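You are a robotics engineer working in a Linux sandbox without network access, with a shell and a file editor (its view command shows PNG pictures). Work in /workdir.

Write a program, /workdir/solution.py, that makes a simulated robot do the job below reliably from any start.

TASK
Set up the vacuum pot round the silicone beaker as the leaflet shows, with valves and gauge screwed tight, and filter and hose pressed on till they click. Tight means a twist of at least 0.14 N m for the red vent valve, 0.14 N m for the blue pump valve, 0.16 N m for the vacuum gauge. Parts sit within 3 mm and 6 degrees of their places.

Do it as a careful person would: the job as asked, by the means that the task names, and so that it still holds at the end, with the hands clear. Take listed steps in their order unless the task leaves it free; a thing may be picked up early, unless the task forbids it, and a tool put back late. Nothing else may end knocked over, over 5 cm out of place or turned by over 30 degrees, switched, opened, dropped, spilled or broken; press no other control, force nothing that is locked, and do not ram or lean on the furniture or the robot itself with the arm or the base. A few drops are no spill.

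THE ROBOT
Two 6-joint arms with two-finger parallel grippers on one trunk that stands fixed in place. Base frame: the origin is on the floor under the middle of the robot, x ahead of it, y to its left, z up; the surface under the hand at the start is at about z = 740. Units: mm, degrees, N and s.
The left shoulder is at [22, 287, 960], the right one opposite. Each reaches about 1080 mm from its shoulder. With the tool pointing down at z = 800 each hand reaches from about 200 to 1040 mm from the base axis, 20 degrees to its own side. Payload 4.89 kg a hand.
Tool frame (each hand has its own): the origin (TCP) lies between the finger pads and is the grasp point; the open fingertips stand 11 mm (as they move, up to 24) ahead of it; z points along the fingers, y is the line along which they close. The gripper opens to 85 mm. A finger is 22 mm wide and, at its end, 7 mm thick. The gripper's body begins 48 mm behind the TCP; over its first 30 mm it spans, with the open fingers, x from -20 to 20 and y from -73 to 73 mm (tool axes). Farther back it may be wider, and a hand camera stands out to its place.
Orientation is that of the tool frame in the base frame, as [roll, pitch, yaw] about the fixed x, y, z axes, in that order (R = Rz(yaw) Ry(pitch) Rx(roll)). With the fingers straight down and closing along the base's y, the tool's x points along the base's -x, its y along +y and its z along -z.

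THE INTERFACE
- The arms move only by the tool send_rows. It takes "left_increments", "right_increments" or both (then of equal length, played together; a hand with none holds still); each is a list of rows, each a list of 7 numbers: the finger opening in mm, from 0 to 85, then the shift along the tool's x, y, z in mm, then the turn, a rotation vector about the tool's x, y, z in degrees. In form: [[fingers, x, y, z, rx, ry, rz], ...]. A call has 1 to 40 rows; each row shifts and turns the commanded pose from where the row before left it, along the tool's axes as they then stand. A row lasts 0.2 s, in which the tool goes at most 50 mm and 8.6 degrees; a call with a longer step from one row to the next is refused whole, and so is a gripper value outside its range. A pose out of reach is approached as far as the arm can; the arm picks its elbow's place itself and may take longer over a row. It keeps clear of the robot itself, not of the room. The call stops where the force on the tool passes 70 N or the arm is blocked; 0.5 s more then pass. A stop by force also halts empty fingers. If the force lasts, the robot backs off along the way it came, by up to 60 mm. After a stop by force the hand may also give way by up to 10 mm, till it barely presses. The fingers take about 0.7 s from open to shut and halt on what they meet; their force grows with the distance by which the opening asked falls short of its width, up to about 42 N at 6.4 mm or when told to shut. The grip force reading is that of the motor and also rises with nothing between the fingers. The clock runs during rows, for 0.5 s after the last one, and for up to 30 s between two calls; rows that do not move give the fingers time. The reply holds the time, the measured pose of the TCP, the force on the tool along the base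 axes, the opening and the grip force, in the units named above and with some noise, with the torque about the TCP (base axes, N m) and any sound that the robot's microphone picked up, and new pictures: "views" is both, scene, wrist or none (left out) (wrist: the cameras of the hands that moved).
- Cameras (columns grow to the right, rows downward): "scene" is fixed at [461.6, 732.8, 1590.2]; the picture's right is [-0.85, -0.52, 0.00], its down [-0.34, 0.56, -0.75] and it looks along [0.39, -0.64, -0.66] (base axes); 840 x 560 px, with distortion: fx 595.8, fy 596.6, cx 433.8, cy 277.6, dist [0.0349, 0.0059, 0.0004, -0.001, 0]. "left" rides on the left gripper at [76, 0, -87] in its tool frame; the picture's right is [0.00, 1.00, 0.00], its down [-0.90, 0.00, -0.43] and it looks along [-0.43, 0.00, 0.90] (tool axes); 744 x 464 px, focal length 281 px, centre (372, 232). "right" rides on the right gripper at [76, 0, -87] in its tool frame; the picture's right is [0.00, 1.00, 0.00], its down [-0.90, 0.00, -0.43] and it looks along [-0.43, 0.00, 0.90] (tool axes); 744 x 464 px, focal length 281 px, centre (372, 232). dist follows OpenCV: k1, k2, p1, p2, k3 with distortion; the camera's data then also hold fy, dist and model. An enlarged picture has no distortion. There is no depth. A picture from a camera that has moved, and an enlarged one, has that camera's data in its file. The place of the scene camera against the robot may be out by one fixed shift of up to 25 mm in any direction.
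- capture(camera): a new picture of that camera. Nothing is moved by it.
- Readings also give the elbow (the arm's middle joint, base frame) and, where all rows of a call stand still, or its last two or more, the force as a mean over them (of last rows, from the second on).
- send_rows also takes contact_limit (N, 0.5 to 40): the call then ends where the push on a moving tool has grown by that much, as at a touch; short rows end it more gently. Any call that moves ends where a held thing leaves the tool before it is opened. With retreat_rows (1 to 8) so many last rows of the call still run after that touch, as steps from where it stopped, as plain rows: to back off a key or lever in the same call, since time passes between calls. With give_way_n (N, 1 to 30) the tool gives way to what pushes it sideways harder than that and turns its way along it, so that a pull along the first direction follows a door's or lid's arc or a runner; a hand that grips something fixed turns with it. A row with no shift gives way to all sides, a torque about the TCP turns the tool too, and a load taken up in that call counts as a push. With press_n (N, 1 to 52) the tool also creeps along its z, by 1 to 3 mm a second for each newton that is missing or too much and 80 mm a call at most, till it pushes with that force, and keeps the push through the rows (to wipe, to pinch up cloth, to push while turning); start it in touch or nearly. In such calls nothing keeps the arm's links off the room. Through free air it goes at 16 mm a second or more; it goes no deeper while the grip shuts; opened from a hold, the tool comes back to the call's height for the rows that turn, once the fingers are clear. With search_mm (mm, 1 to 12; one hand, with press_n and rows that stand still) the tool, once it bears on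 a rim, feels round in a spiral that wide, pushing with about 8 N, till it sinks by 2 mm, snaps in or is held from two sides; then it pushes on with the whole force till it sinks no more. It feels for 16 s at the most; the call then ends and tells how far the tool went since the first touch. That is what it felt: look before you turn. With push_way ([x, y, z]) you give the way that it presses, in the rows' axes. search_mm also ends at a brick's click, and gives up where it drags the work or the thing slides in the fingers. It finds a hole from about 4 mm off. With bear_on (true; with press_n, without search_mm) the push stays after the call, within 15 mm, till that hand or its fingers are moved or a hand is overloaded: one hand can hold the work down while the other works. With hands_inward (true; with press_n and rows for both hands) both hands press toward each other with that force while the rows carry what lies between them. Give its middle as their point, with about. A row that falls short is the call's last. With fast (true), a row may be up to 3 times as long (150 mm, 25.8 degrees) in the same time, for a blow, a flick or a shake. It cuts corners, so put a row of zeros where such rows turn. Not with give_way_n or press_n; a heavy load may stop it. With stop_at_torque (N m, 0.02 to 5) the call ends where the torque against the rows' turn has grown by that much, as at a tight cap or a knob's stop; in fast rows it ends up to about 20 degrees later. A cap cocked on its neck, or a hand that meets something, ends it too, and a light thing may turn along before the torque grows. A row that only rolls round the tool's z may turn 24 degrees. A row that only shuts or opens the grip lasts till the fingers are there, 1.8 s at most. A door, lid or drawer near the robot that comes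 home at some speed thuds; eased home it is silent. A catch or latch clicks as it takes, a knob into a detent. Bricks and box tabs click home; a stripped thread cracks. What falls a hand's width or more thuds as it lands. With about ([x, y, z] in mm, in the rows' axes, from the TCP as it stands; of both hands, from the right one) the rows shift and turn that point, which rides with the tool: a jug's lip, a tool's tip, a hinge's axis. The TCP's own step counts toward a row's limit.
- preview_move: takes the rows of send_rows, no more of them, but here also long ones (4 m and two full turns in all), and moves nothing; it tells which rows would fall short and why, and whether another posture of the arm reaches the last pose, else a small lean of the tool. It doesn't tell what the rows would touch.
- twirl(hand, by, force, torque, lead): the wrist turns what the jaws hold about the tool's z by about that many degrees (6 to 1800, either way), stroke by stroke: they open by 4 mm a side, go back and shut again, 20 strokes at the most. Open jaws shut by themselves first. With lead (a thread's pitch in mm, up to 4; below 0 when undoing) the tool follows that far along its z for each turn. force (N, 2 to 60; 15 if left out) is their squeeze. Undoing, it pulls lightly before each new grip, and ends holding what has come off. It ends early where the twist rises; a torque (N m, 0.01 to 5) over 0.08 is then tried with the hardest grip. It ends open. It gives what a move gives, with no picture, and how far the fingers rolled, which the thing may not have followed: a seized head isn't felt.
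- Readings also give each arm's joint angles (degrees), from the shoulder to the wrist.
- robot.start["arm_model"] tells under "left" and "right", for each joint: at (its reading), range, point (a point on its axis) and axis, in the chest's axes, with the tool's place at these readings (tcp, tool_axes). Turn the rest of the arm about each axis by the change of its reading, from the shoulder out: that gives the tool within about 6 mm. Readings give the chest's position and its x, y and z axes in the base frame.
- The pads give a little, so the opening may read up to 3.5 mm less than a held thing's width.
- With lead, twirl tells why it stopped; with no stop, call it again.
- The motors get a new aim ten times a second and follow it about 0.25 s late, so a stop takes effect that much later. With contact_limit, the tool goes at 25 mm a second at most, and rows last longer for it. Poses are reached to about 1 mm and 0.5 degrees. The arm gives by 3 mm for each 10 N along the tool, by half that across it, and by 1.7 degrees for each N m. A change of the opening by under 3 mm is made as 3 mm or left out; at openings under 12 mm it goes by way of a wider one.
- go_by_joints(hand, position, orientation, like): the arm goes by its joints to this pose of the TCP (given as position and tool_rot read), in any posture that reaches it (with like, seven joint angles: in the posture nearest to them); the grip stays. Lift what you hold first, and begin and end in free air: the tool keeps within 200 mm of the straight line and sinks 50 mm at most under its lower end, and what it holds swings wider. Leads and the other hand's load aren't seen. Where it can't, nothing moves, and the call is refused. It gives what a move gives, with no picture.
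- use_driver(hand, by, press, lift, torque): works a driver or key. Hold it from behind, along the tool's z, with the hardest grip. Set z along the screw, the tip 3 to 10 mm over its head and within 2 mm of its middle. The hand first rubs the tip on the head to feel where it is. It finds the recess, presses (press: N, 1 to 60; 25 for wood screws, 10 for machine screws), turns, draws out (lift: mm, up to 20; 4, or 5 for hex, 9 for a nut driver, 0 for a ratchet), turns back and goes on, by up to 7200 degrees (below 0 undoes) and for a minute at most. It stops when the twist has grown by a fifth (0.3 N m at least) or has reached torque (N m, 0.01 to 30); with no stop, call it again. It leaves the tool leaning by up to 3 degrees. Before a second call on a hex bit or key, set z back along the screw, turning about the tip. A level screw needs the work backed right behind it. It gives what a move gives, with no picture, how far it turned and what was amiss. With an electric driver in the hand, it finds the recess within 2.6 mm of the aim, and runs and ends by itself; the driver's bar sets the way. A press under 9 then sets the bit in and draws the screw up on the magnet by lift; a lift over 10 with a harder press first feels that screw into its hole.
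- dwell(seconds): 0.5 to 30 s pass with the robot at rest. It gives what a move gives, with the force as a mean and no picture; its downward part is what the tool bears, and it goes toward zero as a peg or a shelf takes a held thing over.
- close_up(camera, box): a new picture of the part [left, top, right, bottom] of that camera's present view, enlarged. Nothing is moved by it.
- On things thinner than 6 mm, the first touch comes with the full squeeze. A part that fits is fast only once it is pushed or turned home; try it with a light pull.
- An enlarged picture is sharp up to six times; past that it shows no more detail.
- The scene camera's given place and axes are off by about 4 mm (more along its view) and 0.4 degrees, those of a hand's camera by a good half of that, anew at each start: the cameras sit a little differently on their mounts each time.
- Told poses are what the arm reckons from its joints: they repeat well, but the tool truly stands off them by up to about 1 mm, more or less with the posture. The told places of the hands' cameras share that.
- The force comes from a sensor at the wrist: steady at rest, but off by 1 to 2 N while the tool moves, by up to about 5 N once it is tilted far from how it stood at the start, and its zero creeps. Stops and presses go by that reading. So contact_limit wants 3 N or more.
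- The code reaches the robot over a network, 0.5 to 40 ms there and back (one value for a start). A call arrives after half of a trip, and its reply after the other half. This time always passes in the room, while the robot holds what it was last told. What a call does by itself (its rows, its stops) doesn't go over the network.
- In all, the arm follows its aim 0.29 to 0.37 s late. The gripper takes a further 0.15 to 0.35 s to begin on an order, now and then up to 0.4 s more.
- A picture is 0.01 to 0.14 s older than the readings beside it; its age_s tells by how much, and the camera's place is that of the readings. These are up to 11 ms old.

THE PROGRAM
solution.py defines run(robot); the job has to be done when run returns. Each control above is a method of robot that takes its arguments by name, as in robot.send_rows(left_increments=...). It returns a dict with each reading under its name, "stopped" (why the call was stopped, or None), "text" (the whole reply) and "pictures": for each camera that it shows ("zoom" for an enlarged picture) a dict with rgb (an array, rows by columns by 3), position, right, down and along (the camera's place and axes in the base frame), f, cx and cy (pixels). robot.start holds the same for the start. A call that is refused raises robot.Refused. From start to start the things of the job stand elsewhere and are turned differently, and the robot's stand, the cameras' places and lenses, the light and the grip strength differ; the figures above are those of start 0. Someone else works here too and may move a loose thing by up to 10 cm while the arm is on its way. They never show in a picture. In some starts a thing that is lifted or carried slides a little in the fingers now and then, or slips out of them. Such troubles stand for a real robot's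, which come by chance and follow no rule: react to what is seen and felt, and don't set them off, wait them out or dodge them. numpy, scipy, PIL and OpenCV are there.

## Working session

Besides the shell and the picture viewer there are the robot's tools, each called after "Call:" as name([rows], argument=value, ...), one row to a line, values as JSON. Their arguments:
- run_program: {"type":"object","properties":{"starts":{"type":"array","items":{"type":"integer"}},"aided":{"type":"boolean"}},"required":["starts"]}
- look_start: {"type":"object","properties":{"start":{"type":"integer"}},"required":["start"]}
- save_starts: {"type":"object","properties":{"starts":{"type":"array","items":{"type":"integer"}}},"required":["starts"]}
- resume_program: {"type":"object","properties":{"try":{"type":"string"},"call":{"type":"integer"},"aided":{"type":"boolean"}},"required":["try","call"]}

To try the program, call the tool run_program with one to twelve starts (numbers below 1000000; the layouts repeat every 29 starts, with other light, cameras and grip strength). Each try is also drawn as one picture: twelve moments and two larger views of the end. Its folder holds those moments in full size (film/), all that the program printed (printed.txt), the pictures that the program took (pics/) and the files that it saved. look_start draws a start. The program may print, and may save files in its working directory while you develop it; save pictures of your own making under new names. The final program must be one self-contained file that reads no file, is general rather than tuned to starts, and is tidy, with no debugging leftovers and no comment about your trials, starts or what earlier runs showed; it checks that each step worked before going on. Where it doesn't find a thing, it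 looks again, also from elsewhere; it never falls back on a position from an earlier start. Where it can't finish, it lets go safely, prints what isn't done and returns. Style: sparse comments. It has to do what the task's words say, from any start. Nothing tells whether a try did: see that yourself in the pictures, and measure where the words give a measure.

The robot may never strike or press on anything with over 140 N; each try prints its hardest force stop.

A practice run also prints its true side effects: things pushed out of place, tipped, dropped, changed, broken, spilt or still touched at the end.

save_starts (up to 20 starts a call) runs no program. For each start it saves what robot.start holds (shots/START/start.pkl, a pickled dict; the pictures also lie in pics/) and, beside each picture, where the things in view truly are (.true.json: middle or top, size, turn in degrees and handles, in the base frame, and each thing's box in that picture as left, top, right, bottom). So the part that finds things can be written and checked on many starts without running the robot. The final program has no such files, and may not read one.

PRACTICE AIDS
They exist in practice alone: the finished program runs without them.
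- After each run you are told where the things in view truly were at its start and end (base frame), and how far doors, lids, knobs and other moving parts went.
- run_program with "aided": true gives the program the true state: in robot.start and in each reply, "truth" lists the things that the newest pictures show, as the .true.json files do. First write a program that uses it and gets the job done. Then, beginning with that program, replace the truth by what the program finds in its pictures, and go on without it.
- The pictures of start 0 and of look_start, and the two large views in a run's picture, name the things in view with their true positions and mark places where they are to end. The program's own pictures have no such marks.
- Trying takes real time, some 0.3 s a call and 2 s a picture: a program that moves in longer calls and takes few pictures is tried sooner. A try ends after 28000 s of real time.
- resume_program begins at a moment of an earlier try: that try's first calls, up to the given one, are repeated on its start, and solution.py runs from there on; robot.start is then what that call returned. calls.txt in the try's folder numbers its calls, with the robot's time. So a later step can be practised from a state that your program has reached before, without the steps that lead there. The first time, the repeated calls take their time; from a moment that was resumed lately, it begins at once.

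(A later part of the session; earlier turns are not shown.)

```bash
cd /workdir; cat src/c_arm.py
```

```text
# ---------------------------------------------------------------- arms

UPPER_ARM, FOREARM, WRIST_OFFSET, WRIST_LINK, HAND_LENGTH = 425.0, 392.0, 134.0, 100.0, 242.1
JOINT_LOW = np.array([-160, -80, 12, -55, 22, -171])
JOINT_HIGH = np.array([160, 105, 150, 255, 141, 171])


@dataclass
class Room:
    """What an arm has to keep clear of: the table top and spheres (x, y, z, radius)."""
    table: float
    spheres: np.ndarray


class Arm:
    def __init__(self, robot, name):
        self.robot, self.name = robot, name
        self.side = 1 if name == "left" else -1
        self.base = np.add(robot.start["chest position"], robot.start["arm_model"][name]["point"][0])
        self.reply = robot.start
        self.aim = self.pose
        self.opening = min(85.0, self.width)
        self.load = NO_SPHERES
        self.sounds = ""
        self.parking = pose(leaning(90 * self.side, 25), np.array([600, 520 * self.side, 1200]))

    def reading(self, what):
        return np.asarray(self.reply[f"{self.name}_{what}"], float)

    @property
    def pose(self):
        return pose(Rotation.from_euler("xyz", self.reading("tool_rot"), degrees=True).as_matrix(),
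                    self.reading("position"))

    @property
    def parked(self):
        return length((self.aim - self.parking)[:3] * [100, 100, 100, 1]) < 20

    @property
    def clicked(self):
        return "snap" in self.sounds or "click" in self.sounds

    @property
    def width(self):
        return float(self.reading("gripper_width"))

    def solve(self, T):
        """Joint angles, the points elbow to flange, and whether each pose is within reach."""
        x, z = T[:, :3, 0], T[:, :3, 2]
        wrist = T[:, :3, 3] - HAND_LENGTH * z - self.base
        radius = np.maximum(np.hypot(wrist[:, 0], wrist[:, 1]), WRIST_OFFSET)
        pan = azimuth(wrist) + self.side * np.degrees(np.arcsin(WRIST_OFFSET / radius))
        out, across = heading(pan), heading(pan + 90)
        link = unit(np.cross(z, across) + 1e-9)
        bend = wrist - WRIST_LINK * link
        far, high = (bend * out).sum(1), bend[:, 2]
        cosine = (far ** 2 + high ** 2 - UPPER_ARM ** 2 - FOREARM ** 2) / (2 * UPPER_ARM * FOREARM)
        q3 = np.arccos(np.clip(cosine, -1, 1))
        q2 = np.arctan2(far, high) - np.arctan2(FOREARM * np.sin(q3), UPPER_ARM + FOREARM * np.cos(q3))
        droop = (np.arctan2((link * out).sum(1), link[:, 2]) + np.pi / 2) % (2 * np.pi) - np.pi / 2
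        q5 = np.arccos(-self.side * (z * across).sum(1))
        q6 = self.side * np.arctan2((np.cross(link, x) * z).sum(1), -(link * x).sum(1))
        q = np.c_[-self.side * pan, np.degrees(np.c_[q2, q3, q2 + q3 + np.pi / 2 - droop, q5, q6])]
        elbow = UPPER_ARM * (np.sin(q2)[:, None] * out + np.cos(q2)[:, None] * Z)
        chain = np.stack([elbow, bend + self.side * WRIST_OFFSET * across, bend, wrist, wrist + 55 * z], 1)
        reachable = (radius > 300) & (q > JOINT_LOW).all(1) & (q < JOINT_HIGH).all(1)
        camera = T[:, :3, :3] @ [85, 0, -108] + T[:, :3, 3] - self.base
        reachable &= segment_distance(camera[:, None], chain[:, 0], chain[:, 1])[:, 0] > 85
        return q, chain + self.base, reachable

    def clearance(self, T, room, opening=None, load=NO_SPHERES, tips_to_table=0.0):
        """Least distance of arm, hand and load from the room at each pose; -inf out of reach."""
        _, chain, reachable = self.solve(T)
        result = np.full(len(T), -np.inf)
        if not reachable.any():
            return result
        T, chain = T[reachable], chain[reachable]
        centres, radii = room.spheres[:, :3], room.spheres[:, 3]
        opening = self.width if opening is None else opening
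        points = corners(hand_boxes(opening))
        heights = np.concatenate([points, points * [1, -1, 1]], 1) @ T[:, 2, :3].T + T[:, 2, 3] - room.table
        heights[:2] += tips_to_table * (heights[:2] > -3)
        gap = np.minimum(heights.min((0, 1)), chain[:, 1:, 2].min(1) - 65 - room.table)
        if len(load):
            gap = np.minimum(gap, (T[:, 2, :3] @ load[:, :3].T - load[:, 3]).min(1) + T[:, 2, 3] - room.table)
        for i, (tool, links) in enumerate(zip(T, chain)):
            if gap[i] < 0 or not len(radii):
                continue
            local = (centres - tool[:3, 3]) @ tool[:3, :3]
            near = np.linalg.norm(local, axis=1) - radii < 230
            tall = centres[:, 2] + radii > links[:, 2].min() - 110
            if near.any():
                gap[i] = min(gap[i], (hand_distance(local[near], opening) - radii[near]).min())
                if len(load):
                    apart = np.linalg.norm(local[near, None] - load[:, :3], axis=2) - load[:, 3]
                    gap[i] = min(gap[i], (apart.min(1) - radii[near]).min())
            if tall.any():
                gap[i] = min(gap[i], (segment_distance(centres[tall], links[:-1], links[1:]) - radii[tall] - 62).min())
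        result[reachable] = gap
        return result

    def strain(self, T):
        """Grows as joints near their limits; inf out of reach."""
        q, _, reachable = self.solve(T)
        margin = np.minimum(q - JOINT_LOW, JOINT_HIGH - q)
        return np.where(reachable, ((1 - margin / 20).clip(0) ** 2).sum(1), np.inf)

    def follows(self, path):
        q, _, reachable = self.solve(path)
        return reachable[1:].all() and abs(np.diff(q, axis=0)).max(initial=0) < 40

    def send(self, rows, **options):
        rows = [[float(v) for v in row] for row in rows]
        self.reply = self.robot.send_rows(**{f"{self.name}_increments": rows}, **options)
        self.sounds += "".join(line for line in self.reply["text"].splitlines() if "heard" in line)
        return not self.reply["stopped"] and "out of reach" not in self.reply["text"]

    def play(self, path, **options):
        """Runs through the poses; tells whether it got to the last one."""
        for first in range(0, len(path), 40):
            poses, rows = [self.aim], []
            for T in path[first:first + 40]:
                step = np.linalg.inv(poses[-1]) @ T
                shift, swing = step[:3, 3].round(1), turn_vector(step[:3, :3]).round(2)  # as the robot takes them
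                poses.append(poses[-1] @ pose(turn(swing), shift))
                rows.append([self.opening, *shift, *swing])
            if not self.send(rows, **options):
                passed = np.concatenate([poses[:1]] + [between(A, B, 0.2, 0.2) for A, B in zip(poses, poses[1:])])
                misses = np.linalg.norm((passed - self.pose)[:, :3] * [40, 40, 40, 1], axis=(1, 2))
                on_line = misses.min() < 4 and "now the measured one" not in self.reply["text"]
                self.aim = passed[misses.argmin()] if on_line else self.pose
                return False
            self.aim = poses[-1]
        return True

    def line(self, goal, step=20.0, **options):
        return self.play(between(self.aim, goal, step, 8.0), **options)

    def rest(self, rows=2):
        self.send([[self.opening, 0, 0, 0, 0, 0, 0]] * rows)

    def settle(self):
        """Comes to rest in free air, and goes on from where the tool is measured to be."""
        self.rest()
        self.aim = self.pose

    def grip(self, opening):
        self.opening = opening
        self.rest(1)
        return self.width

    def spheres(self, T):
        chain = np.vstack([self.solve(T[None])[1][0], T[:3, 3]])
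        points = np.vstack([np.linspace(a, b, 5) for a, b in zip(chain, chain[1:])])
        return np.c_[points, np.full(len(points), 80)]

    def detours(self, start, goal, table, loaded):
        """Stops on the way from start to goal, the most direct first; a load is kept low."""
        def raised(T, height, inward=0):
            return shifted(T, max(0, table + height - T[2, 3]) * Z + inward * unit((self.base - T[:3, 3]) * [1, 1, 0]))

        way = (goal - start)[:3, 3] * [1, 1, 0]
        if length(way) < 60:
            yield []
        for height, short in product((60, 85, 115), (0, 110, 150, 200, 250)) if loaded else ():
            near = shifted(goal, -min(1, short / max(1, length(way))) * way)
            yield [raised(start, height), shifted(near, (table + height - near[2, 3]) * Z), raised(near, height)]
        for height, inward in product((190, 215, 240, 300, 140), (0, 50, 120)):
            yield [raised(start, height, inward), raised(goal, height, inward)]
        rng = np.random.default_rng(0)
        for _ in range(200):
            height = rng.uniform(170, 300)
            middle = self.base + rng.uniform(450, 720) * heading(-self.side * rng.uniform(0, 35))
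            middle[2] = table + height + 30
            yaw = rng.uniform(-180, 180)
            R = turn(yaw * Z) @ start[:3, :3] if loaded else leaning(yaw, 0)
            up, over = (shifted(raised(T, height, rng.uniform(0, 120)), rng.uniform(-70, 70) * Y) for T in (start, goal))
            yield [up, pose(R, middle), over]

    def route(self, start, goal, detours, room, opening, load, long_turns=True):
        """A clear path by the first of the detours that has one, or None."""
        ends = self.clearance(np.array([start, goal]), room, opening, load)
        if ends[1] == -np.inf:
            return None
        spare = (ends - 1.5).clip(-100)

        def leg(A, B, margin):
            for laps in (0, 1, -1) if long_turns else (0,):
                fine = between(A, B, 15, 5, laps)
                path = fine if len(load) else between(A, B, 45, 8.2, laps)
                if self.follows(np.concatenate([A[None], path])):
                    away = [np.linalg.norm(fine[:, :3, 3] - end[:3, 3], axis=1) for end in (start, goal)]
                    need = np.minimum(margin, np.minimum(spare[0] + 0.15 * away[0], spare[1] + 0.15 * away[1]))
                    return path if (self.clearance(fine, room, opening, load) >= need).all() else None
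            return None

        for margin, stops in product((20, 8), detours):
            stops = [T for T, before in zip(stops, [start] + stops) if not np.allclose(T, before) and not np.allclose(T, goal)]
            if stops and not self.solve(np.array(stops))[2].all():
                continue
            legs = []
            for A, B in zip([start] + stops, stops + [goal]):
                legs.append(leg(A, B, margin))
                if legs[-1] is None:
                    break
            else:
                return np.concatenate(legs)
        return None
```

```bash
cd /workdir; cat src/g_plan.py
```

```text
# ---------------------------------------------------------------- planning

STANDOFF, SHORT_STANDOFF, LIFT = 50.0, 30.0, 30.0
SWING = 8
HOSE_REACH = 460.0


@dataclass
class Hold:
    """Where along a part's axis the pads go, how low their tips reach, and the part's width there."""
    at: float
    floor: float
    width: float
    opening: float
    squeeze: float = 0.0


VALVE_STANDING, VALVE_LYING = Hold(27, 17, 26.8, 42), Hold(26, 2.5, 26.8, 42)
STANDING_HOLDS = {
    "beaker": Hold(70, 52, 55, 72, 50), "gasket": Hold(11, 4, 18, 36), "lid": Hold(27, 18.5, 31.4, 50),
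    "red valve": VALVE_STANDING, "blue valve": VALVE_STANDING, "gauge": Hold(29, 21, 46.6, 62),
    "filter": Hold(12, 4, 18.7, 34), "coupler": Hold(20, 8, 18.7, 34)}
LYING_HOLDS = {
    "beaker": Hold(64, 12, 54, 72, 49), "red valve": VALVE_LYING, "blue valve": VALVE_LYING, "gauge": Hold(29, 5, 46.6, 62),
    "filter": Hold(13, 2.5, 18.7, 32), "coupler": Hold(10.3, 2.5, 18.7, 32)}
# How far along its axis a lying part may be taken from the best place, where room is short.
SLIDES = {"beaker": (12, -20, -40), "red valve": (-9, 9), "blue valve": (-9, 9)}


@dataclass
class Grasp:
    tool: np.ndarray
    hold: Hold
    cost: float


@dataclass
class Plan:
    cost: float
    arm: Arm = None
    grasp: Grasp = None
    goal: np.ndarray = None
    final: bool = True


def pinch(R, point, floor, width):
    """The tool's pose with the pads' middle through point and their lowest corner at the height floor."""
    depth = (point[2] - floor - 11 * abs(R[2, 0])) / -R[2, 2]
    return pose(R, point + (depth - fingertip(width)) * R[:, 2])


def grasps_of(name, T):
    return grasps_along(name, T) if stands(T) or name not in TILTS else grasps_across(name, T)


def grasps_along(name, T):
    """Grasps that come from the part's top."""
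    hold, directions = STANDING_HOLDS[name], range(0, 360, 180 if name == "coupler" else 15)
    for towards, lean, offset in product(directions, (0, 15, 30), (88, -88) if name == "gasket" else (0,)):
        point = hold.at * Z + offset * heading(towards + 90)
        tool = T @ pinch(leaning(towards, lean), point, hold.floor, hold.width)
        yield Grasp(tool, hold, lean / 25)
        if name == "beaker":  # for one that stands against the pot's wall
            yield Grasp(shifted(tool, 6 * (Z + T[:3, :3] @ heading(towards))), replace(hold, opening=hold.width + 9), lean / 25 + 2)


def grasps_across(name, T):
    """Grasps from above for a part that lies or leans."""
    across, size, spheres = LYING_HOLDS[name], height_of(name), spheres_of(name, T)
    foot, axis, ground = T[:3, 3], T[:3, 2], T[2, 3] - foot_height(name, T[:3, :3])
    lengthways, rolls = Hold(size / 2, across.floor, size, size + 16), (0,) if name in LYING else (0, -10, 10, -20, 20, -30, 30)
    for side, lean, high in product((0, 180, 90, -90), (0, 15, 30, 45), (True, False)):
        hold, towards = lengthways if side % 180 else across, azimuth(axis) + side
        if (lean or high) and (hold is across or name in LYING):
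            point = foot + hold.at * axis - 18 * (1 / np.cos(np.radians(lean)) - 1) * heading(towards) * (name in LYING)
            tool = pinch(leaning(towards, lean, high), point, max(ground + hold.floor, point[2] - 16), hold.width)
            cost = (hold is lengthways) + (45 - lean) / 90
            yield Grasp(tool, hold, cost)
            if "valve" in name:  # with the fingertips above the hose
                yield Grasp(shifted(tool, 6.5 * Z), hold, cost + 1.5)
            for slide, roll in product((0, *SLIDES.get(name, ())) if hold is across else (0,), rolls):
                slid, taper = about(foot, roll * axis) @ shifted(tool, slide * axis), 0.08 * slide * (name == "beaker")
                if (box_distance(apply(np.linalg.inv(slid), spheres[:, :3]), *hand_boxes(hold.width)[3]) - spheres[:, 3]).min() > 4:
                    narrow = Hold(hold.at + slide, hold.floor, hold.width + taper, hold.width + 7, hold.squeeze + taper)
                    yield Grasp(slid, narrow, cost + 1.5 + abs(slide) / 6 + abs(roll) / 20)


class Planner:
    def __init__(self, scene, arms):
        self.scene, self.arms = scene, arms
        self.failed, self.tried = [], []

    def room(self, arm, without=()):
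        other = next(each for each in self.arms if each is not arm)
        return Room(self.scene.table, np.vstack([self.scene.spheres(without), other.spheres(other.parking)]))

    def effort(self, arm, tools, room, opening, lift, standoff=STANDOFF):
        """The cost of working at each of these poses; inf where the arm can't."""
        needed = tools, backed(tools, standoff / 2), backed(tools, standoff), shifted(tools, lift * Z)
        cost = sum(map(arm.strain, needed)) / 4
        for T in needed:
            left = np.isfinite(cost)
            if left.any():
                gap = arm.clearance(T[left], room, opening, tips_to_table=20)
                cost[left] += np.where(gap > 1.0, 2 / gap.clip(1.0, 25), np.inf)
        return cost

    def clutter_cost(self, tool, opening):
        """How much hose or other low things lie under the fingers."""
        local = apply(np.linalg.inv(tool), self.scene.low)
        gaps = hand_distance(local[np.linalg.norm(local, axis=1) < 150], opening)
        return min(15.0, 0.7 * ramp(-gaps, -4, 2).sum())

    def picks(self, name, T):
        """Ways to take the part from this pose, the best first."""
        grasps, found = list(grasps_of(name, T)), []
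        for arm in self.arms:
            room = self.room(arm, [name])
            for opening in {grasp.hold.opening for grasp in grasps}:
                group = [grasp for grasp in grasps if grasp.hold.opening == opening]
                tools = np.array([grasp.tool for grasp in group])
                for grasp, tool, cost in zip(group, tools, self.effort(arm, tools, room, opening, 0 if tumbled(name, T) else 70)):
                    if np.isfinite(cost) and arm.clearance(tool[None], room, grasp.hold.width, tips_to_table=20)[0] > 0:
                        tried = sum(length((tool - other)[:3] * [40, 40, 40, 1]) < 25 for other in self.failed)
                        found.append(Plan(cost + grasp.cost + 3 * tried + self.clutter_cost(tool, opening), arm, grasp))
        return sorted(found, key=lambda plan: plan.cost)

    def goal_for(self, arm, name, start, T, opening, goals, costs, bound=np.inf):
        """The best of the goals for a part that is at T when the tool is at start."""
        tools = goals @ np.linalg.inv(T) @ start
        costs = costs + np.linalg.norm(turn_vector(tools[:, :3, :3] @ start[:3, :3].T), axis=1) / 360
        camera_height = tools[:, 2, :3] @ CAMERA_PLACE
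        left = np.flatnonzero((costs < bound) & (tools[:, 2, 2] < 0.1) & (camera_height > -5))
        if not len(left):
            return np.inf, None
        room = self.room(arm, [name])
        costs = costs[left] + self.effort(arm, tools[left], room, opening, hover_of(name))
        for cost, i in sorted(zip(costs, left)):
            if cost < bound and (name != "coupler" or self.leads_hose(arm, room, start, T, goals[i])):
                return cost, goals[i]
        return np.inf, None

    def leads_hose(self, arm, room, start, T, goal):
        """Whether the coupler can go from T to the goal without a loop in the hose."""
        swing, in_hand = wrap(azimuth(goal[:3, 0]) - azimuth(T[:3, 0])), np.linalg.inv(start) @ T
        start, end = shifted(start, LIFT * Z), shifted(goal @ np.linalg.inv(in_hand), hover_of("coupler") * Z)
        rolls = arm.solve(between(start, end, 15, 5))[0][:, 5]
        if abs(swing) > 170 or abs(self.scene.winding(T) + swing) > 125 or abs(np.diff(rolls)).max(initial=0) > 90:
            return False
        return arm.route(start, end, self.hose_detours(arm, start, end)[:12], room, 20, spheres_of("coupler", in_hand), False) is not None

    def hose_detours(self, arm, start, goal):
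        """Stops for the coupler that don't pull on the hose and that draw it out from under the pot's handle."""
        scene, rising = self.scene, goal[2, 3] >= start[2, 3]
        turns = between(*((start, goal) if rising else (goal, start)), 15, 5)[:, :3, :3]
        low, high = sorted((start[:3, 3], goal[:3, 3]), key=lambda point: point[2])
        root, pot = scene.hose_root(), scene.poses["pot"][:3, 3]
        bottom, top = scene.table + 60, max(high[2], scene.table + 60)
        places = np.vstack([low] + [low + distance * heading(np.arange(0, 360, 30)) for distance in (60, 120, 180, 240)])
        places[:, 2] = top
        ways = np.linalg.norm(places[:, None] - [low, high, root], axis=2)
        costs = (ways[:, 0] + ways[:, 1]) / 150 + (ways[:, 2] - max(length(low - root), length(high - root), HOSE_REACH)).clip(0) / 10
        beside = scene.hose[np.linalg.norm((scene.hose - pot)[:, :2], axis=1) < 130] - pot
        if len(beside):
            costs += 2 * ramp((pot - places) @ heading(azimuth(beside.mean(0))), -190, -100)
        found = []
        for first, last, height in [*product((0, 0.5), (0.5, 1), [bottom]), (0, 0, top), (0.5, 0.5, top), (1, 1, top)]:
            shares = np.int32(np.linspace(first, last, 5) * (len(turns) - 1))
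            climbs = pose(turns[shares], places[:, None] - np.linspace(top - height, 0, 5)[:, None] * Z)
            strains = arm.strain(climbs.reshape(-1, 4, 4)).reshape(-1, 5).mean(1)
            found += zip(costs + strains + 0.3 * (height == top), climbs[:, [0, -1] if rising else [-1, 0]])
        direct = [[]] if length((high - low)[:2]) < 60 else []
        return direct + [list(stops) for cost, stops in sorted(found, key=lambda way: way[0]) if np.isfinite(cost)]

    def move(self, name, T, picks, goals, costs, bound=np.inf):
        """The best way to bring the part from T to one of the goals."""
        chosen = Plan(bound)
        for pick in picks:
            cost, goal = self.goal_for(pick.arm, name, pick.grasp.tool, T, pick.grasp.hold.opening, goals, costs + pick.cost, chosen.cost)
            if cost < chosen.cost:
                chosen = replace(pick, cost=cost, goal=goal)
        return chosen

    def seats(self, name):
        """The poses in which the part may go on, and what speaks against each."""
        yaws = np.arange(0.0, 360, 15)
        costs = 0 * yaws
        if name == "lid":
            handles = azimuth(self.scene.poses["pot"][:3, 0]) + np.array([0, 180])
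            wanted = azimuth(self.scene.hose_root() - self.scene.seat(name)) - 15
            yaws = handles[np.argsort(abs(wrap(handles - wanted)))[:1]]
            costs = np.zeros(1)
        elif name == "coupler":
            yaws = yaws[abs(wrap(yaws - 90)) > 20] + azimuth(self.scene.poses["lid"][:3, 1])
            span = self.scene.hose_root() - self.scene.seat(name)
            astray = abs(wrap(yaws - azimuth(span)))
            costs = np.r_[0, 0.7 + astray[1:] / 90] + (length(span) + 0.9 * astray - HOSE_REACH - 40).clip(0) / 20
        return upright(self.scene.seat(name), yaws), costs

    def free_spots(self, name):
        """Bare places on the table among the things, each with room round it."""
        scene = self.scene
        spheres = scene.spheres([name])
        points = np.float32([T[:2, 3] for T in scene.poses.values()] + list(scene.first_places.values()))
        cells = np.zeros(GRID.shape[:2], np.uint8)
        cv2.fillConvexPoly(cells, cv2.convexHull(np.int32((points - GRID[0, 0, :2]) / CELL)[:, ::-1].copy()), 1)
        own = distances_from(scene.first_places[name]) < 10 if name in scene.first_places else False
        free = 1 - cv2.morphologyEx(np.uint8(scene.busy), cv2.MORPH_OPEN, disc(2))
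        for x, y, _, radius in spheres:
            cv2.circle(free, (round((y - GRID[0, 0, 1]) / CELL), round((x - GRID[0, 0, 0]) / CELL)), round(radius / CELL), 0, -1)
        spare = CELL * cv2.distanceTransform(free, cv2.DIST_L2, 5) * (cv2.erode(cells, disc(24)) | own)
        spare += 8 * own - max(radius_of(name), height_of(name) / 2)
        reach = np.min([distances_from(arm.base) for arm in self.arms], 0)
        away = distances_from(scene.poses[name][:3, 3])
        if name == "coupler":
            spare *= distances_from(scene.hose_root()) < HOSE_REACH
        values = 400 + spare.clip(0, 50) - 0.2 * (reach - 700).clip(0) - (0.3 if name == "coupler" else 0.1) * away
        return peaks(values * (spare > 8), scene.table, 0, 8, apart=80)

    @staticmethod
    def put_downs(name, T, spot):
        """Poses at a spot on the table for a part that rests as in T; one that has tumbled is raised or laid down."""
        tilt, hinge = angle_between(T[:3, 2], Z), heading(azimuth(T[:3, 2]) + 90)
        rises = [tilt - new for new in (0, *TILTS.get(name, ()))] if tumbled(name, T) else [0]
        return [laid(name, turn(yaw * Z) @ turn(-rise * hinge) @ T[:3, :3], spot, height_of(name) / 2)
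                for rise in rises for yaw in range(0, 360, 45)]

    def bring(self, name):
        """A plan that brings the part to its seat or, failing that, to a better place on the table."""
        T, seats, detour = self.scene.poses[name], self.seats(name), 6.0 if name == "coupler" else 4.0
        picks = self.picks(name, T)
        chosen = Plan(np.inf) if tumbled(name, T) else self.move(name, T, picks, *seats)
        for spot in self.free_spots(name) if chosen.cost > detour + 2 else ():
            for goal in self.put_downs(name, T, spot):
                first = self.move(name, T, picks, goal[None], np.array([detour]), chosen.cost)
                if first.arm and distance_between(name, T, goal) > 25:
                    # The hose turns the coupler part of the way back.
                    back = 0.35 * (name == "coupler") * wrap(azimuth(T[:3, 0]) - azimuth(goal[:3, 0]))
                    left, bound = about(middle_of(name, goal), back * Z) @ goal, min(3 * detour, chosen.cost - first.cost)
                    onward = (3 * detour + angle_between(left[:3, 2], Z) / 20 if tumbled(name, left)
                              else self.move(name, left, self.picks(name, left), *seats, bound).cost)
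                    if first.cost + abs(back) / 40 + onward < chosen.cost - 0.01:
                        chosen = replace(first, cost=first.cost + abs(back) / 40 + onward, final=False)
            if chosen.cost < detour + 4:
                break
        if not chosen.arm:
            self.scene.doubt = T[:2, 3]
            raise Trouble(f"no way to take the {name}")
        return chosen

    def stroke(self, name, tool_at, opening, counts):
        """The arm and its best run of clear poses clockwise round the part, as from the part's foot."""
        runs, round_axis = [], upright(0 * Z, np.arange(0.0, -720, -SWING))
        for arm, lean in product(self.arms, (0, 12, 25)):
            tools = round_axis @ tool_at(lean)
            cost = self.effort(arm, shifted(tools, self.scene.poses[name][:3, 3]), self.room(arm, [name]), opening, 10, SHORT_STANDOFF)
            cost += 0.3 * arm.parked + lean / 8 + self.tried.count((name, arm, lean))
            for count in counts:
                means = np.convolve(cost, np.ones(count), "valid") / count
                first = means.argmin()
                runs.append((means[first] + counts[0] / count, arm, lean, tools[first:first + count]))
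        cost, arm, lean, tools = min(runs, key=lambda run: run[0])
        self.tried.append((name, arm, lean))
        if not np.isfinite(cost):
            raise Trouble(f"no way to get at the {name}")
        return arm, tools


def hover_of(name):
    return 125.0 if name == "beaker" else 70.0
```

```bash
cd /workdir; sed -n 1,330p src/h_job.py
```

```text
# ---------------------------------------------------------------- the job

SURVEY_HEIGHT = 1290.0
VIEWPOINTS = [(740, 460), (740, 230), (740, -30), (740, -260), (820, -130), (650, -130), (650, 110), (820, 110), (680, 350)]
PITCH, FREE_TURN = 1.35, 950  # the thread runs free for at least this many degrees
TWISTS = {"red valve": 0.22, "blue valve": 0.22, "gauge": 0.24}
PUSH_FITS = ("filter", "coupler")


@dataclass
class Landing:
    rest: float  # height of the part's foot over its seat when it is just set on
    missed: float  # and when it has missed
    sink: float  # this far below a miss it is surely on
    spacing: float
    beside: float = 0.0  # this far off the middle it surely stands on top of the stud or nipple


LANDINGS = {"beaker": Landing(0, 9.5, 5.2, 2.2), "gasket": Landing(0, 7, 3.8, 2.2), "lid": Landing(0, 7, 3.8, 2.2),
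            **dict.fromkeys(TWISTS, Landing(4.2, 7.8, 2.0, 1.3, 3.5)), **dict.fromkeys(PUSH_FITS, Landing(3, 14, 2.4, 2.0, 7))}


@dataclass
class Held:
    name: str
    arm: Arm
    hold: Hold
    in_hand: np.ndarray
    origin: np.ndarray
    shown: np.ndarray = None

    @property
    def pose(self):
        return self.arm.pose @ self.in_hand

    def tool_for(self, T):
        return T @ np.linalg.inv(self.in_hand)

    def fit(self, view, T):
        """Fits the part with the freedom that it has between the pads."""
        tool, axis, small = self.arm.pose, T[:3, 2], self.name in LYING
        across, pivot = tool[:3, 1], apply(tool, (fingertip(self.hold.width) - 7) * Z)
        sight = unit(pivot - view.eye)
        along = unit(np.cross(across, axis)) if abs(across @ axis) < 0.7 else tool[:3, 0]
        if small:  # too small to show its distance
            along = unit(np.cross(across, sight if abs(sight @ axis) > 0.87 else along))
        frame = np.c_[along, across, np.cross(along, across)]

        def fitted(T, play):
            spread = [play, 0.5, 0.2, 0.5, 0.4 * play, 0.5] if small else [play, 0.5, play, 2 if self.name == "gasket" else 0.5, 1.5 * play, 2]
            return fit_solids([view], SHAPES[self.name], T, spread, frame, pivot=pivot)

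        near, far = fitted(fitted(T, 1.2).pose, 1.2), fitted(fitted(T, 5).pose, 1.2)
        return far if far.score > near.score + 0.04 else near


class Job:
    def __init__(self, robot):
        self.arms = [Arm(robot, "left"), Arm(robot, "right")]
        self.cameras = {arm: Camera(arm) for arm in self.arms}
        self.scene = Scene()
        self.planner = Planner(self.scene, self.arms)
        self.held, self.done, self.clicked = None, [], {}

    # -------- moving

    def route(self, arm, goal):
        scene, other, opening = self.scene, self.other(arm), max(arm.opening, arm.width)
        room = Room(SURVEY_HEIGHT - 280, other.spheres(other.aim))
        if scene.low is not None:
            room = Room(scene.table, np.vstack([scene.spheres(), room.spheres]))
        if len(arm.load) and self.held.name == "coupler":
            return arm.route(arm.aim, goal, self.planner.hose_detours(arm, arm.aim, goal), room, opening, arm.load, False)
        return arm.route(arm.aim, goal, arm.detours(arm.aim, goal, room.table, len(arm.load)), room, opening, arm.load)

    def other(self, arm):
        return self.arms[1 - self.arms.index(arm)]

    def run_path(self, arm, path):
        if path is None:
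            raise Trouble(f"no clear way for the {arm.name} arm")
        if not arm.play(path):
            raise Trouble(f"the {arm.name} arm stopped: {arm.reply['stopped']}")
        arm.settle()

    def park(self, arm):
        if not arm.parked:
            self.run_path(arm, self.route(arm, arm.parking))

    def go(self, arm, goal):
        self.park(self.other(arm))
        self.run_path(arm, self.route(arm, goal))

    def let_go(self, arm, opening, standoff=STANDOFF):
        arm.grip(opening)
        arm.load, self.held = NO_SPHERES, None
        arm.line(backed(arm.aim, standoff), 12)
        arm.settle()

    # -------- looking

    def look_down(self, arm, eye, like):
        """Brings the empty hand's camera to eye, looking straight down, with the hand turned about as given."""
        self.park(self.other(arm))
        turns = np.array([leaning(towards, 25) for towards in range(0, 360, 15)])
        tools = pose(turns, eye - turns @ CAMERA_PLACE)
        costs = arm.strain(tools) + np.linalg.norm(turn_vector(turns @ like[:3, :3].T), axis=1) / 60
        for i in np.argsort(costs)[:min(4, np.isfinite(costs).sum())]:
            path = self.route(arm, tools[i])
            if path is not None:
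                self.run_path(arm, path)
                return True
        return False

    def view_from(self, x, y):
        arm = self.arms[0 if y > 100 else 1]
        arm.opening, camera = 85.0, self.cameras[arm]
        if not self.look_down(arm, np.array([x, y, SURVEY_HEIGHT]), arm.parking):
            return camera, None
        if not camera.calibrated:
            camera.calibrate()
        return camera, camera.look()

    def survey(self):
        """Finds the table, the parts and what else is in the way."""
        scene, views = self.scene, []
        for count, (x, y) in enumerate(2 * VIEWPOINTS):
            if count >= 4 and all(map(scene.sure_of, SHAPES)) or count >= len(VIEWPOINTS) and len(scene.poses) == len(SHAPES):
                break
            camera, view = self.view_from(x, y)
            if view is not None:
                views.append(view)
                scene.table = scene.table or table_height(camera, view)
                if scene.table:
                    scene.find(camera, view, SHAPES)
        if "pot" not in scene.poses:
            raise Trouble("the pot wasn't found")
        scene.measure_table(views)
        scene.first_places = {name: T[:2, 3] for name, T in scene.poses.items()}
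        scene.note_clutter(views)

    def views_near(self, place):
        for x, y in sorted(VIEWPOINTS, key=lambda point: length(place - point)):
            camera, view = self.view_from(x, y)
            if view is not None:
                yield camera, view

    def review(self, place):
        """Takes a new look at what lies round a place."""
        scene = self.scene
        for camera, view in self.views_near(place):
            names = [name for name in scene.loose() if length(scene.poses[name][:2, 3] - place) < 200
                     and not tumbled(name, scene.poses[name])]
            for name in names:
                scene.note(name, fit_resting([view], name, scene.poses[name], scene.things([name])))
            scene.find(camera, view, names)
            return scene.note_clutter([view], 300)

    def seek(self, name):
        """Looks for a lost part from above, first where it was last."""
        scene = self.scene
        place = scene.last_places.get(name, scene.poses["pot"][:2, 3])
        for reach in (170, 450) if name in scene.last_places and name not in LYING else ():
            fit = self.seek_tumbled(name, place, reach)
            if fit.score > max(SURE, scene.scores.get(name, 0)):
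                scene.note(name, fit)
            if fit.score > (SURE + CLEAR) / 2:
                return
        for camera, view in self.views_near(place):
            scene.find(camera, view, [name])
            if scene.sure_of(name):
                return
        if name not in scene.poses:
            raise Lost(f"the {name} wasn't found")

    def seek_tumbled(self, name, place, reach):
        """Looks from three sides for a part that may have come to rest at any tilt."""
        scene = self.scene
        fits = scene.resting_places([view for _, view in islice(self.views_near(place), 3)], name, place, reach)
        if not fits or fits[0].score < LIKELY:
            return best([])
        around = points_round(name, fits[0].pose, 25)
        views = [camera.look(around) for camera, _ in islice(self.views_near(fits[0].pose[:2, 3]), 3)]
        return best(scene.fit_fallen(views, name, [fit.pose for fit in fits[:4]]))

    def locate(self, arm, name):
        """Looks closely at a loose part before it is taken."""
        scene, camera = self.scene, self.cameras[arm]
        expected, others = scene.poses[name], scene.things([name])
        view = camera.look(points_round(name, expected, 12))
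        rise = 2.0 if radius_of(name) > 25 or name in scene.last_places else 0.5
        fit = fit_resting([view], name, fit_resting([view], name, expected, others, rise=rise).pose, others, shift=2, rise=rise)
        if fit.score < (CLEAR if name in LYING else SURE):
            fit = best([fit, scene.search(camera, camera.look(), name, scene.table, others)])
        if fit.score < LIKELY:
            scene.forget(name)
            raise Moved(f"the {name} is gone from its place")
        if radius_of(name) > 25 and fit.score > SURE and name not in scene.last_places:
            scene.raise_table(np.clip(0.7 * (fit.pose[2, 3] - scene.table), -3, 3))
        scene.note(name, fit)
        if distance_between(name, expected, fit.pose) > 9:
            raise Moved(f"the {name} has moved")
        return fit.pose

    def see_held(self, view):
        """Follows the part if it has slid in the fingers since it last showed."""
        held = self.held
        before = held.arm.pose @ held.shown
        fit = held.fit(view, before)
        if fit.score < LIKELY:
            raise Trouble(f"the {held.name} doesn't show as it should in the fingers")
        points = SPHERES[held.name][:, :3]
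        old, new = apply(before, points), apply(fit.pose, points)
        slide = np.linalg.norm(view.project(new) - view.project(old), axis=1) * view.depth(old) / view.focal
        if slide[view.sees(old, hand=False)].max(initial=0) > (1.6 if held.name in LYING else 1.0):
            shown = np.linalg.inv(held.arm.pose) @ fit.pose
            held.in_hand, held.shown = shown @ np.linalg.inv(held.shown) @ held.in_hand, shown
            held.arm.load = spheres_of(held.name, held.in_hand)

    def see_support(self, name, views):
        """Measures where the part's seat is."""
        scene, (support, place) = self.scene, SEATS[name]
        in_view = [(SHAPES[self.held.name], self.held.pose)] if self.held else []
        base = "lid" if name in PUSH_FITS else support
        if name == "lid" and self.held:
            fit = fit_solids(views, GASKET_UNDER_LID, scene.poses[base], [3, 3, 0.5, 0, 0, 0], others=in_view)
            fit.score *= 1.4
        else:
            riders = [rider for rider in TWISTS if rider in self.done and base == "lid"]
            solids = SHAPES[base] + [replace(solid, a=solid.a + SEATS[rider][1], b=solid.b + SEATS[rider][1])
                                     for rider in riders for solid in SHAPES[rider]]
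            fit = fit_solids(views, solids, scene.poses[base], [3, 3, 1, 0, 0, 3 * (base != "gasket")],
                             others=scene.things([base, *riders]) + in_view, pivot=scene.poses[base][:3, 3])
        if fit.score < 0.3:
            return False
        scene.note(base, fit)
        if base == "lid":
            T = scene.poses[support]
            near = [solid for solid in SHAPES[support] if length((solid.a - place)[:2]) < 1 and solid.rb < 30]
            fit = fit_solids(views, near, T, [0.7, 0.7, 0.5, 0, 0, 0], others=scene.things([support]) + in_view)
            if fit.score > LIKELY:
                scene.note(support, fit)
        return True

    def find_stack(self, camera, view):
        """Searches the view for the pot, by what lies on top of it."""
        scene = self.scene
        top = next(name for name in ("lid", "gasket", "pot") if name == "pot" or name in scene.built)
        old = scene.poses[top]
        in_view = [(SHAPES[self.held.name], self.held.pose)] if self.held else []
        fit = scene.search(camera, view, top, old[2, 3], in_view)
        if fit.score < LIKELY:
            return False
        scene.note("pot", Fit(fit.pose @ np.linalg.inv(old) @ scene.poses["pot"], fit.score))
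        if top == "gasket":
            guesses = [upright(scene.poses["pot"][:3, 3], yaw) for yaw in range(0, 180, 4)]
            scene.poses["pot"] = best_guess(view, "pot", guesses, scene.things(["pot"]) + in_view).pose
        return True

    def seek_stack(self):
        if not any(self.find_stack(camera, view) for camera, view in self.views_near(self.scene.poses["pot"][:2, 3])):
            raise Lost("the pot wasn't found")

    def inspect(self, name, views):
        """Checks that the part sits on its seat, and notes it as built if so."""
        scene, rest, missed = self.scene, LANDINGS[name].rest, LANDINGS[name].missed
        if name != "gasket" and not self.see_support(name, views):
            raise Trouble(f"what the {name} sits on doesn't show")
        seat, others = scene.seat(name), scene.things([name])
        fit = fit_resting(views, name, scene.poses[name], others, shift=2, rise=2.5)
        offset = fit.pose[:3, 3] - seat
        highest = missed + 2 if name in TWISTS else (rest + missed) / 2 + 1
        sits = fit.score > 0.3 and length(offset[:2]) < (6 if radius_of(name) > 80 else 4) and offset[2] < highest
        if name in scene.built:
            scene.built.remove(name)
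        if not sits:
            scene.note(name, fit) if fit.score > LIKELY else scene.forget(name)
            raise Trouble(f"the {name} doesn't sit right")
        height = np.clip(offset[2], 0, rest)
        level = upright(np.r_[middle_of(name, fit.pose)[:2], seat[2] + height], azimuth(fit.pose[:3, 0]))
        scene.note(name, fit_resting(views, name, level, others, shift=1))
        scene.built.append(name)

    # -------- handling

    def take(self, name, plan):
        scene, arm, hold = self.scene, plan.arm, plan.grasp.hold
        arm.opening = hold.opening
        self.go(arm, backed(plan.grasp.tool, STANDOFF))
        expected, T = scene.poses[name], self.locate(arm, name)
        tool = resting(name, T) @ np.linalg.inv(resting(name, expected)) @ plan.grasp.tool
        self.planner.failed.append(tool)
        self.reach(arm, tool)
        if not -4 < arm.grip(hold.squeeze) - hold.width < 2.5:
            self.let_go(arm, hold.opening)
            scene.doubt = T[:2, 3]
            raise Trouble(f"the grip on the {name} has the wrong width")
        view = self.cameras[arm].look(points_round(name, T, 12))
        fit = fit_resting([view], name, T, scene.things([name]), shift=2, rise=0.2)
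        T = fit.pose if fit.score > LIKELY else T
        self.held = Held(name, arm, hold, np.linalg.inv(arm.pose) @ T, T)
        self.held.shown = np.linalg.inv(arm.pose) @ self.held.fit(view, T).pose
        arm.load = spheres_of(name, self.held.in_hand)
        scene.forget(name)
        arm.sounds = ""
        arm.line(shifted(arm.aim, self.way_out(arm) if tumbled(name, T) else LIFT * Z), 8)
        self.check_grip()

    def way_out(self, arm):
        """The clearest straight line for lifting a part off what it leans on."""
        room, shares = self.planner.room(arm), np.linspace(0.1, 1, 10)[:, None]
        ways = [90 * unit(Z + slope * heading(towards)) for slope in (0, 0.3, 1, 3) for towards in range(0, 360, 30)]
        return max(ways, key=lambda way: arm.clearance(shifted(arm.aim, shares * way), room, load=arm.load).clip(-50, 8).mean() + way[2] / 45)

    def reach(self, arm, tool):
        """Goes in along the fingers, feeling for anything in the way."""
        start = arm.aim
        stops = [start, backed(tool, length((start - tool)[:3, 3]) - 8), backed(tool, 12), tool]
        arm.play(np.concatenate([between(A, B, step, 3) for A, B, step in zip(stops, stops[1:], (4, 4, 2))]), contact_limit=6)
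        if length((arm.pose - tool)[:3, 3]) > 3:
            arm.line(stops[1], 12)
            self.scene.doubt = tool[:2, 3]
            raise Trouble("something is in the fingers' way")

    def check_grip(self):
        if not self.holding():
            raise Trouble(f"the {self.held.name} has left the fingers")
```

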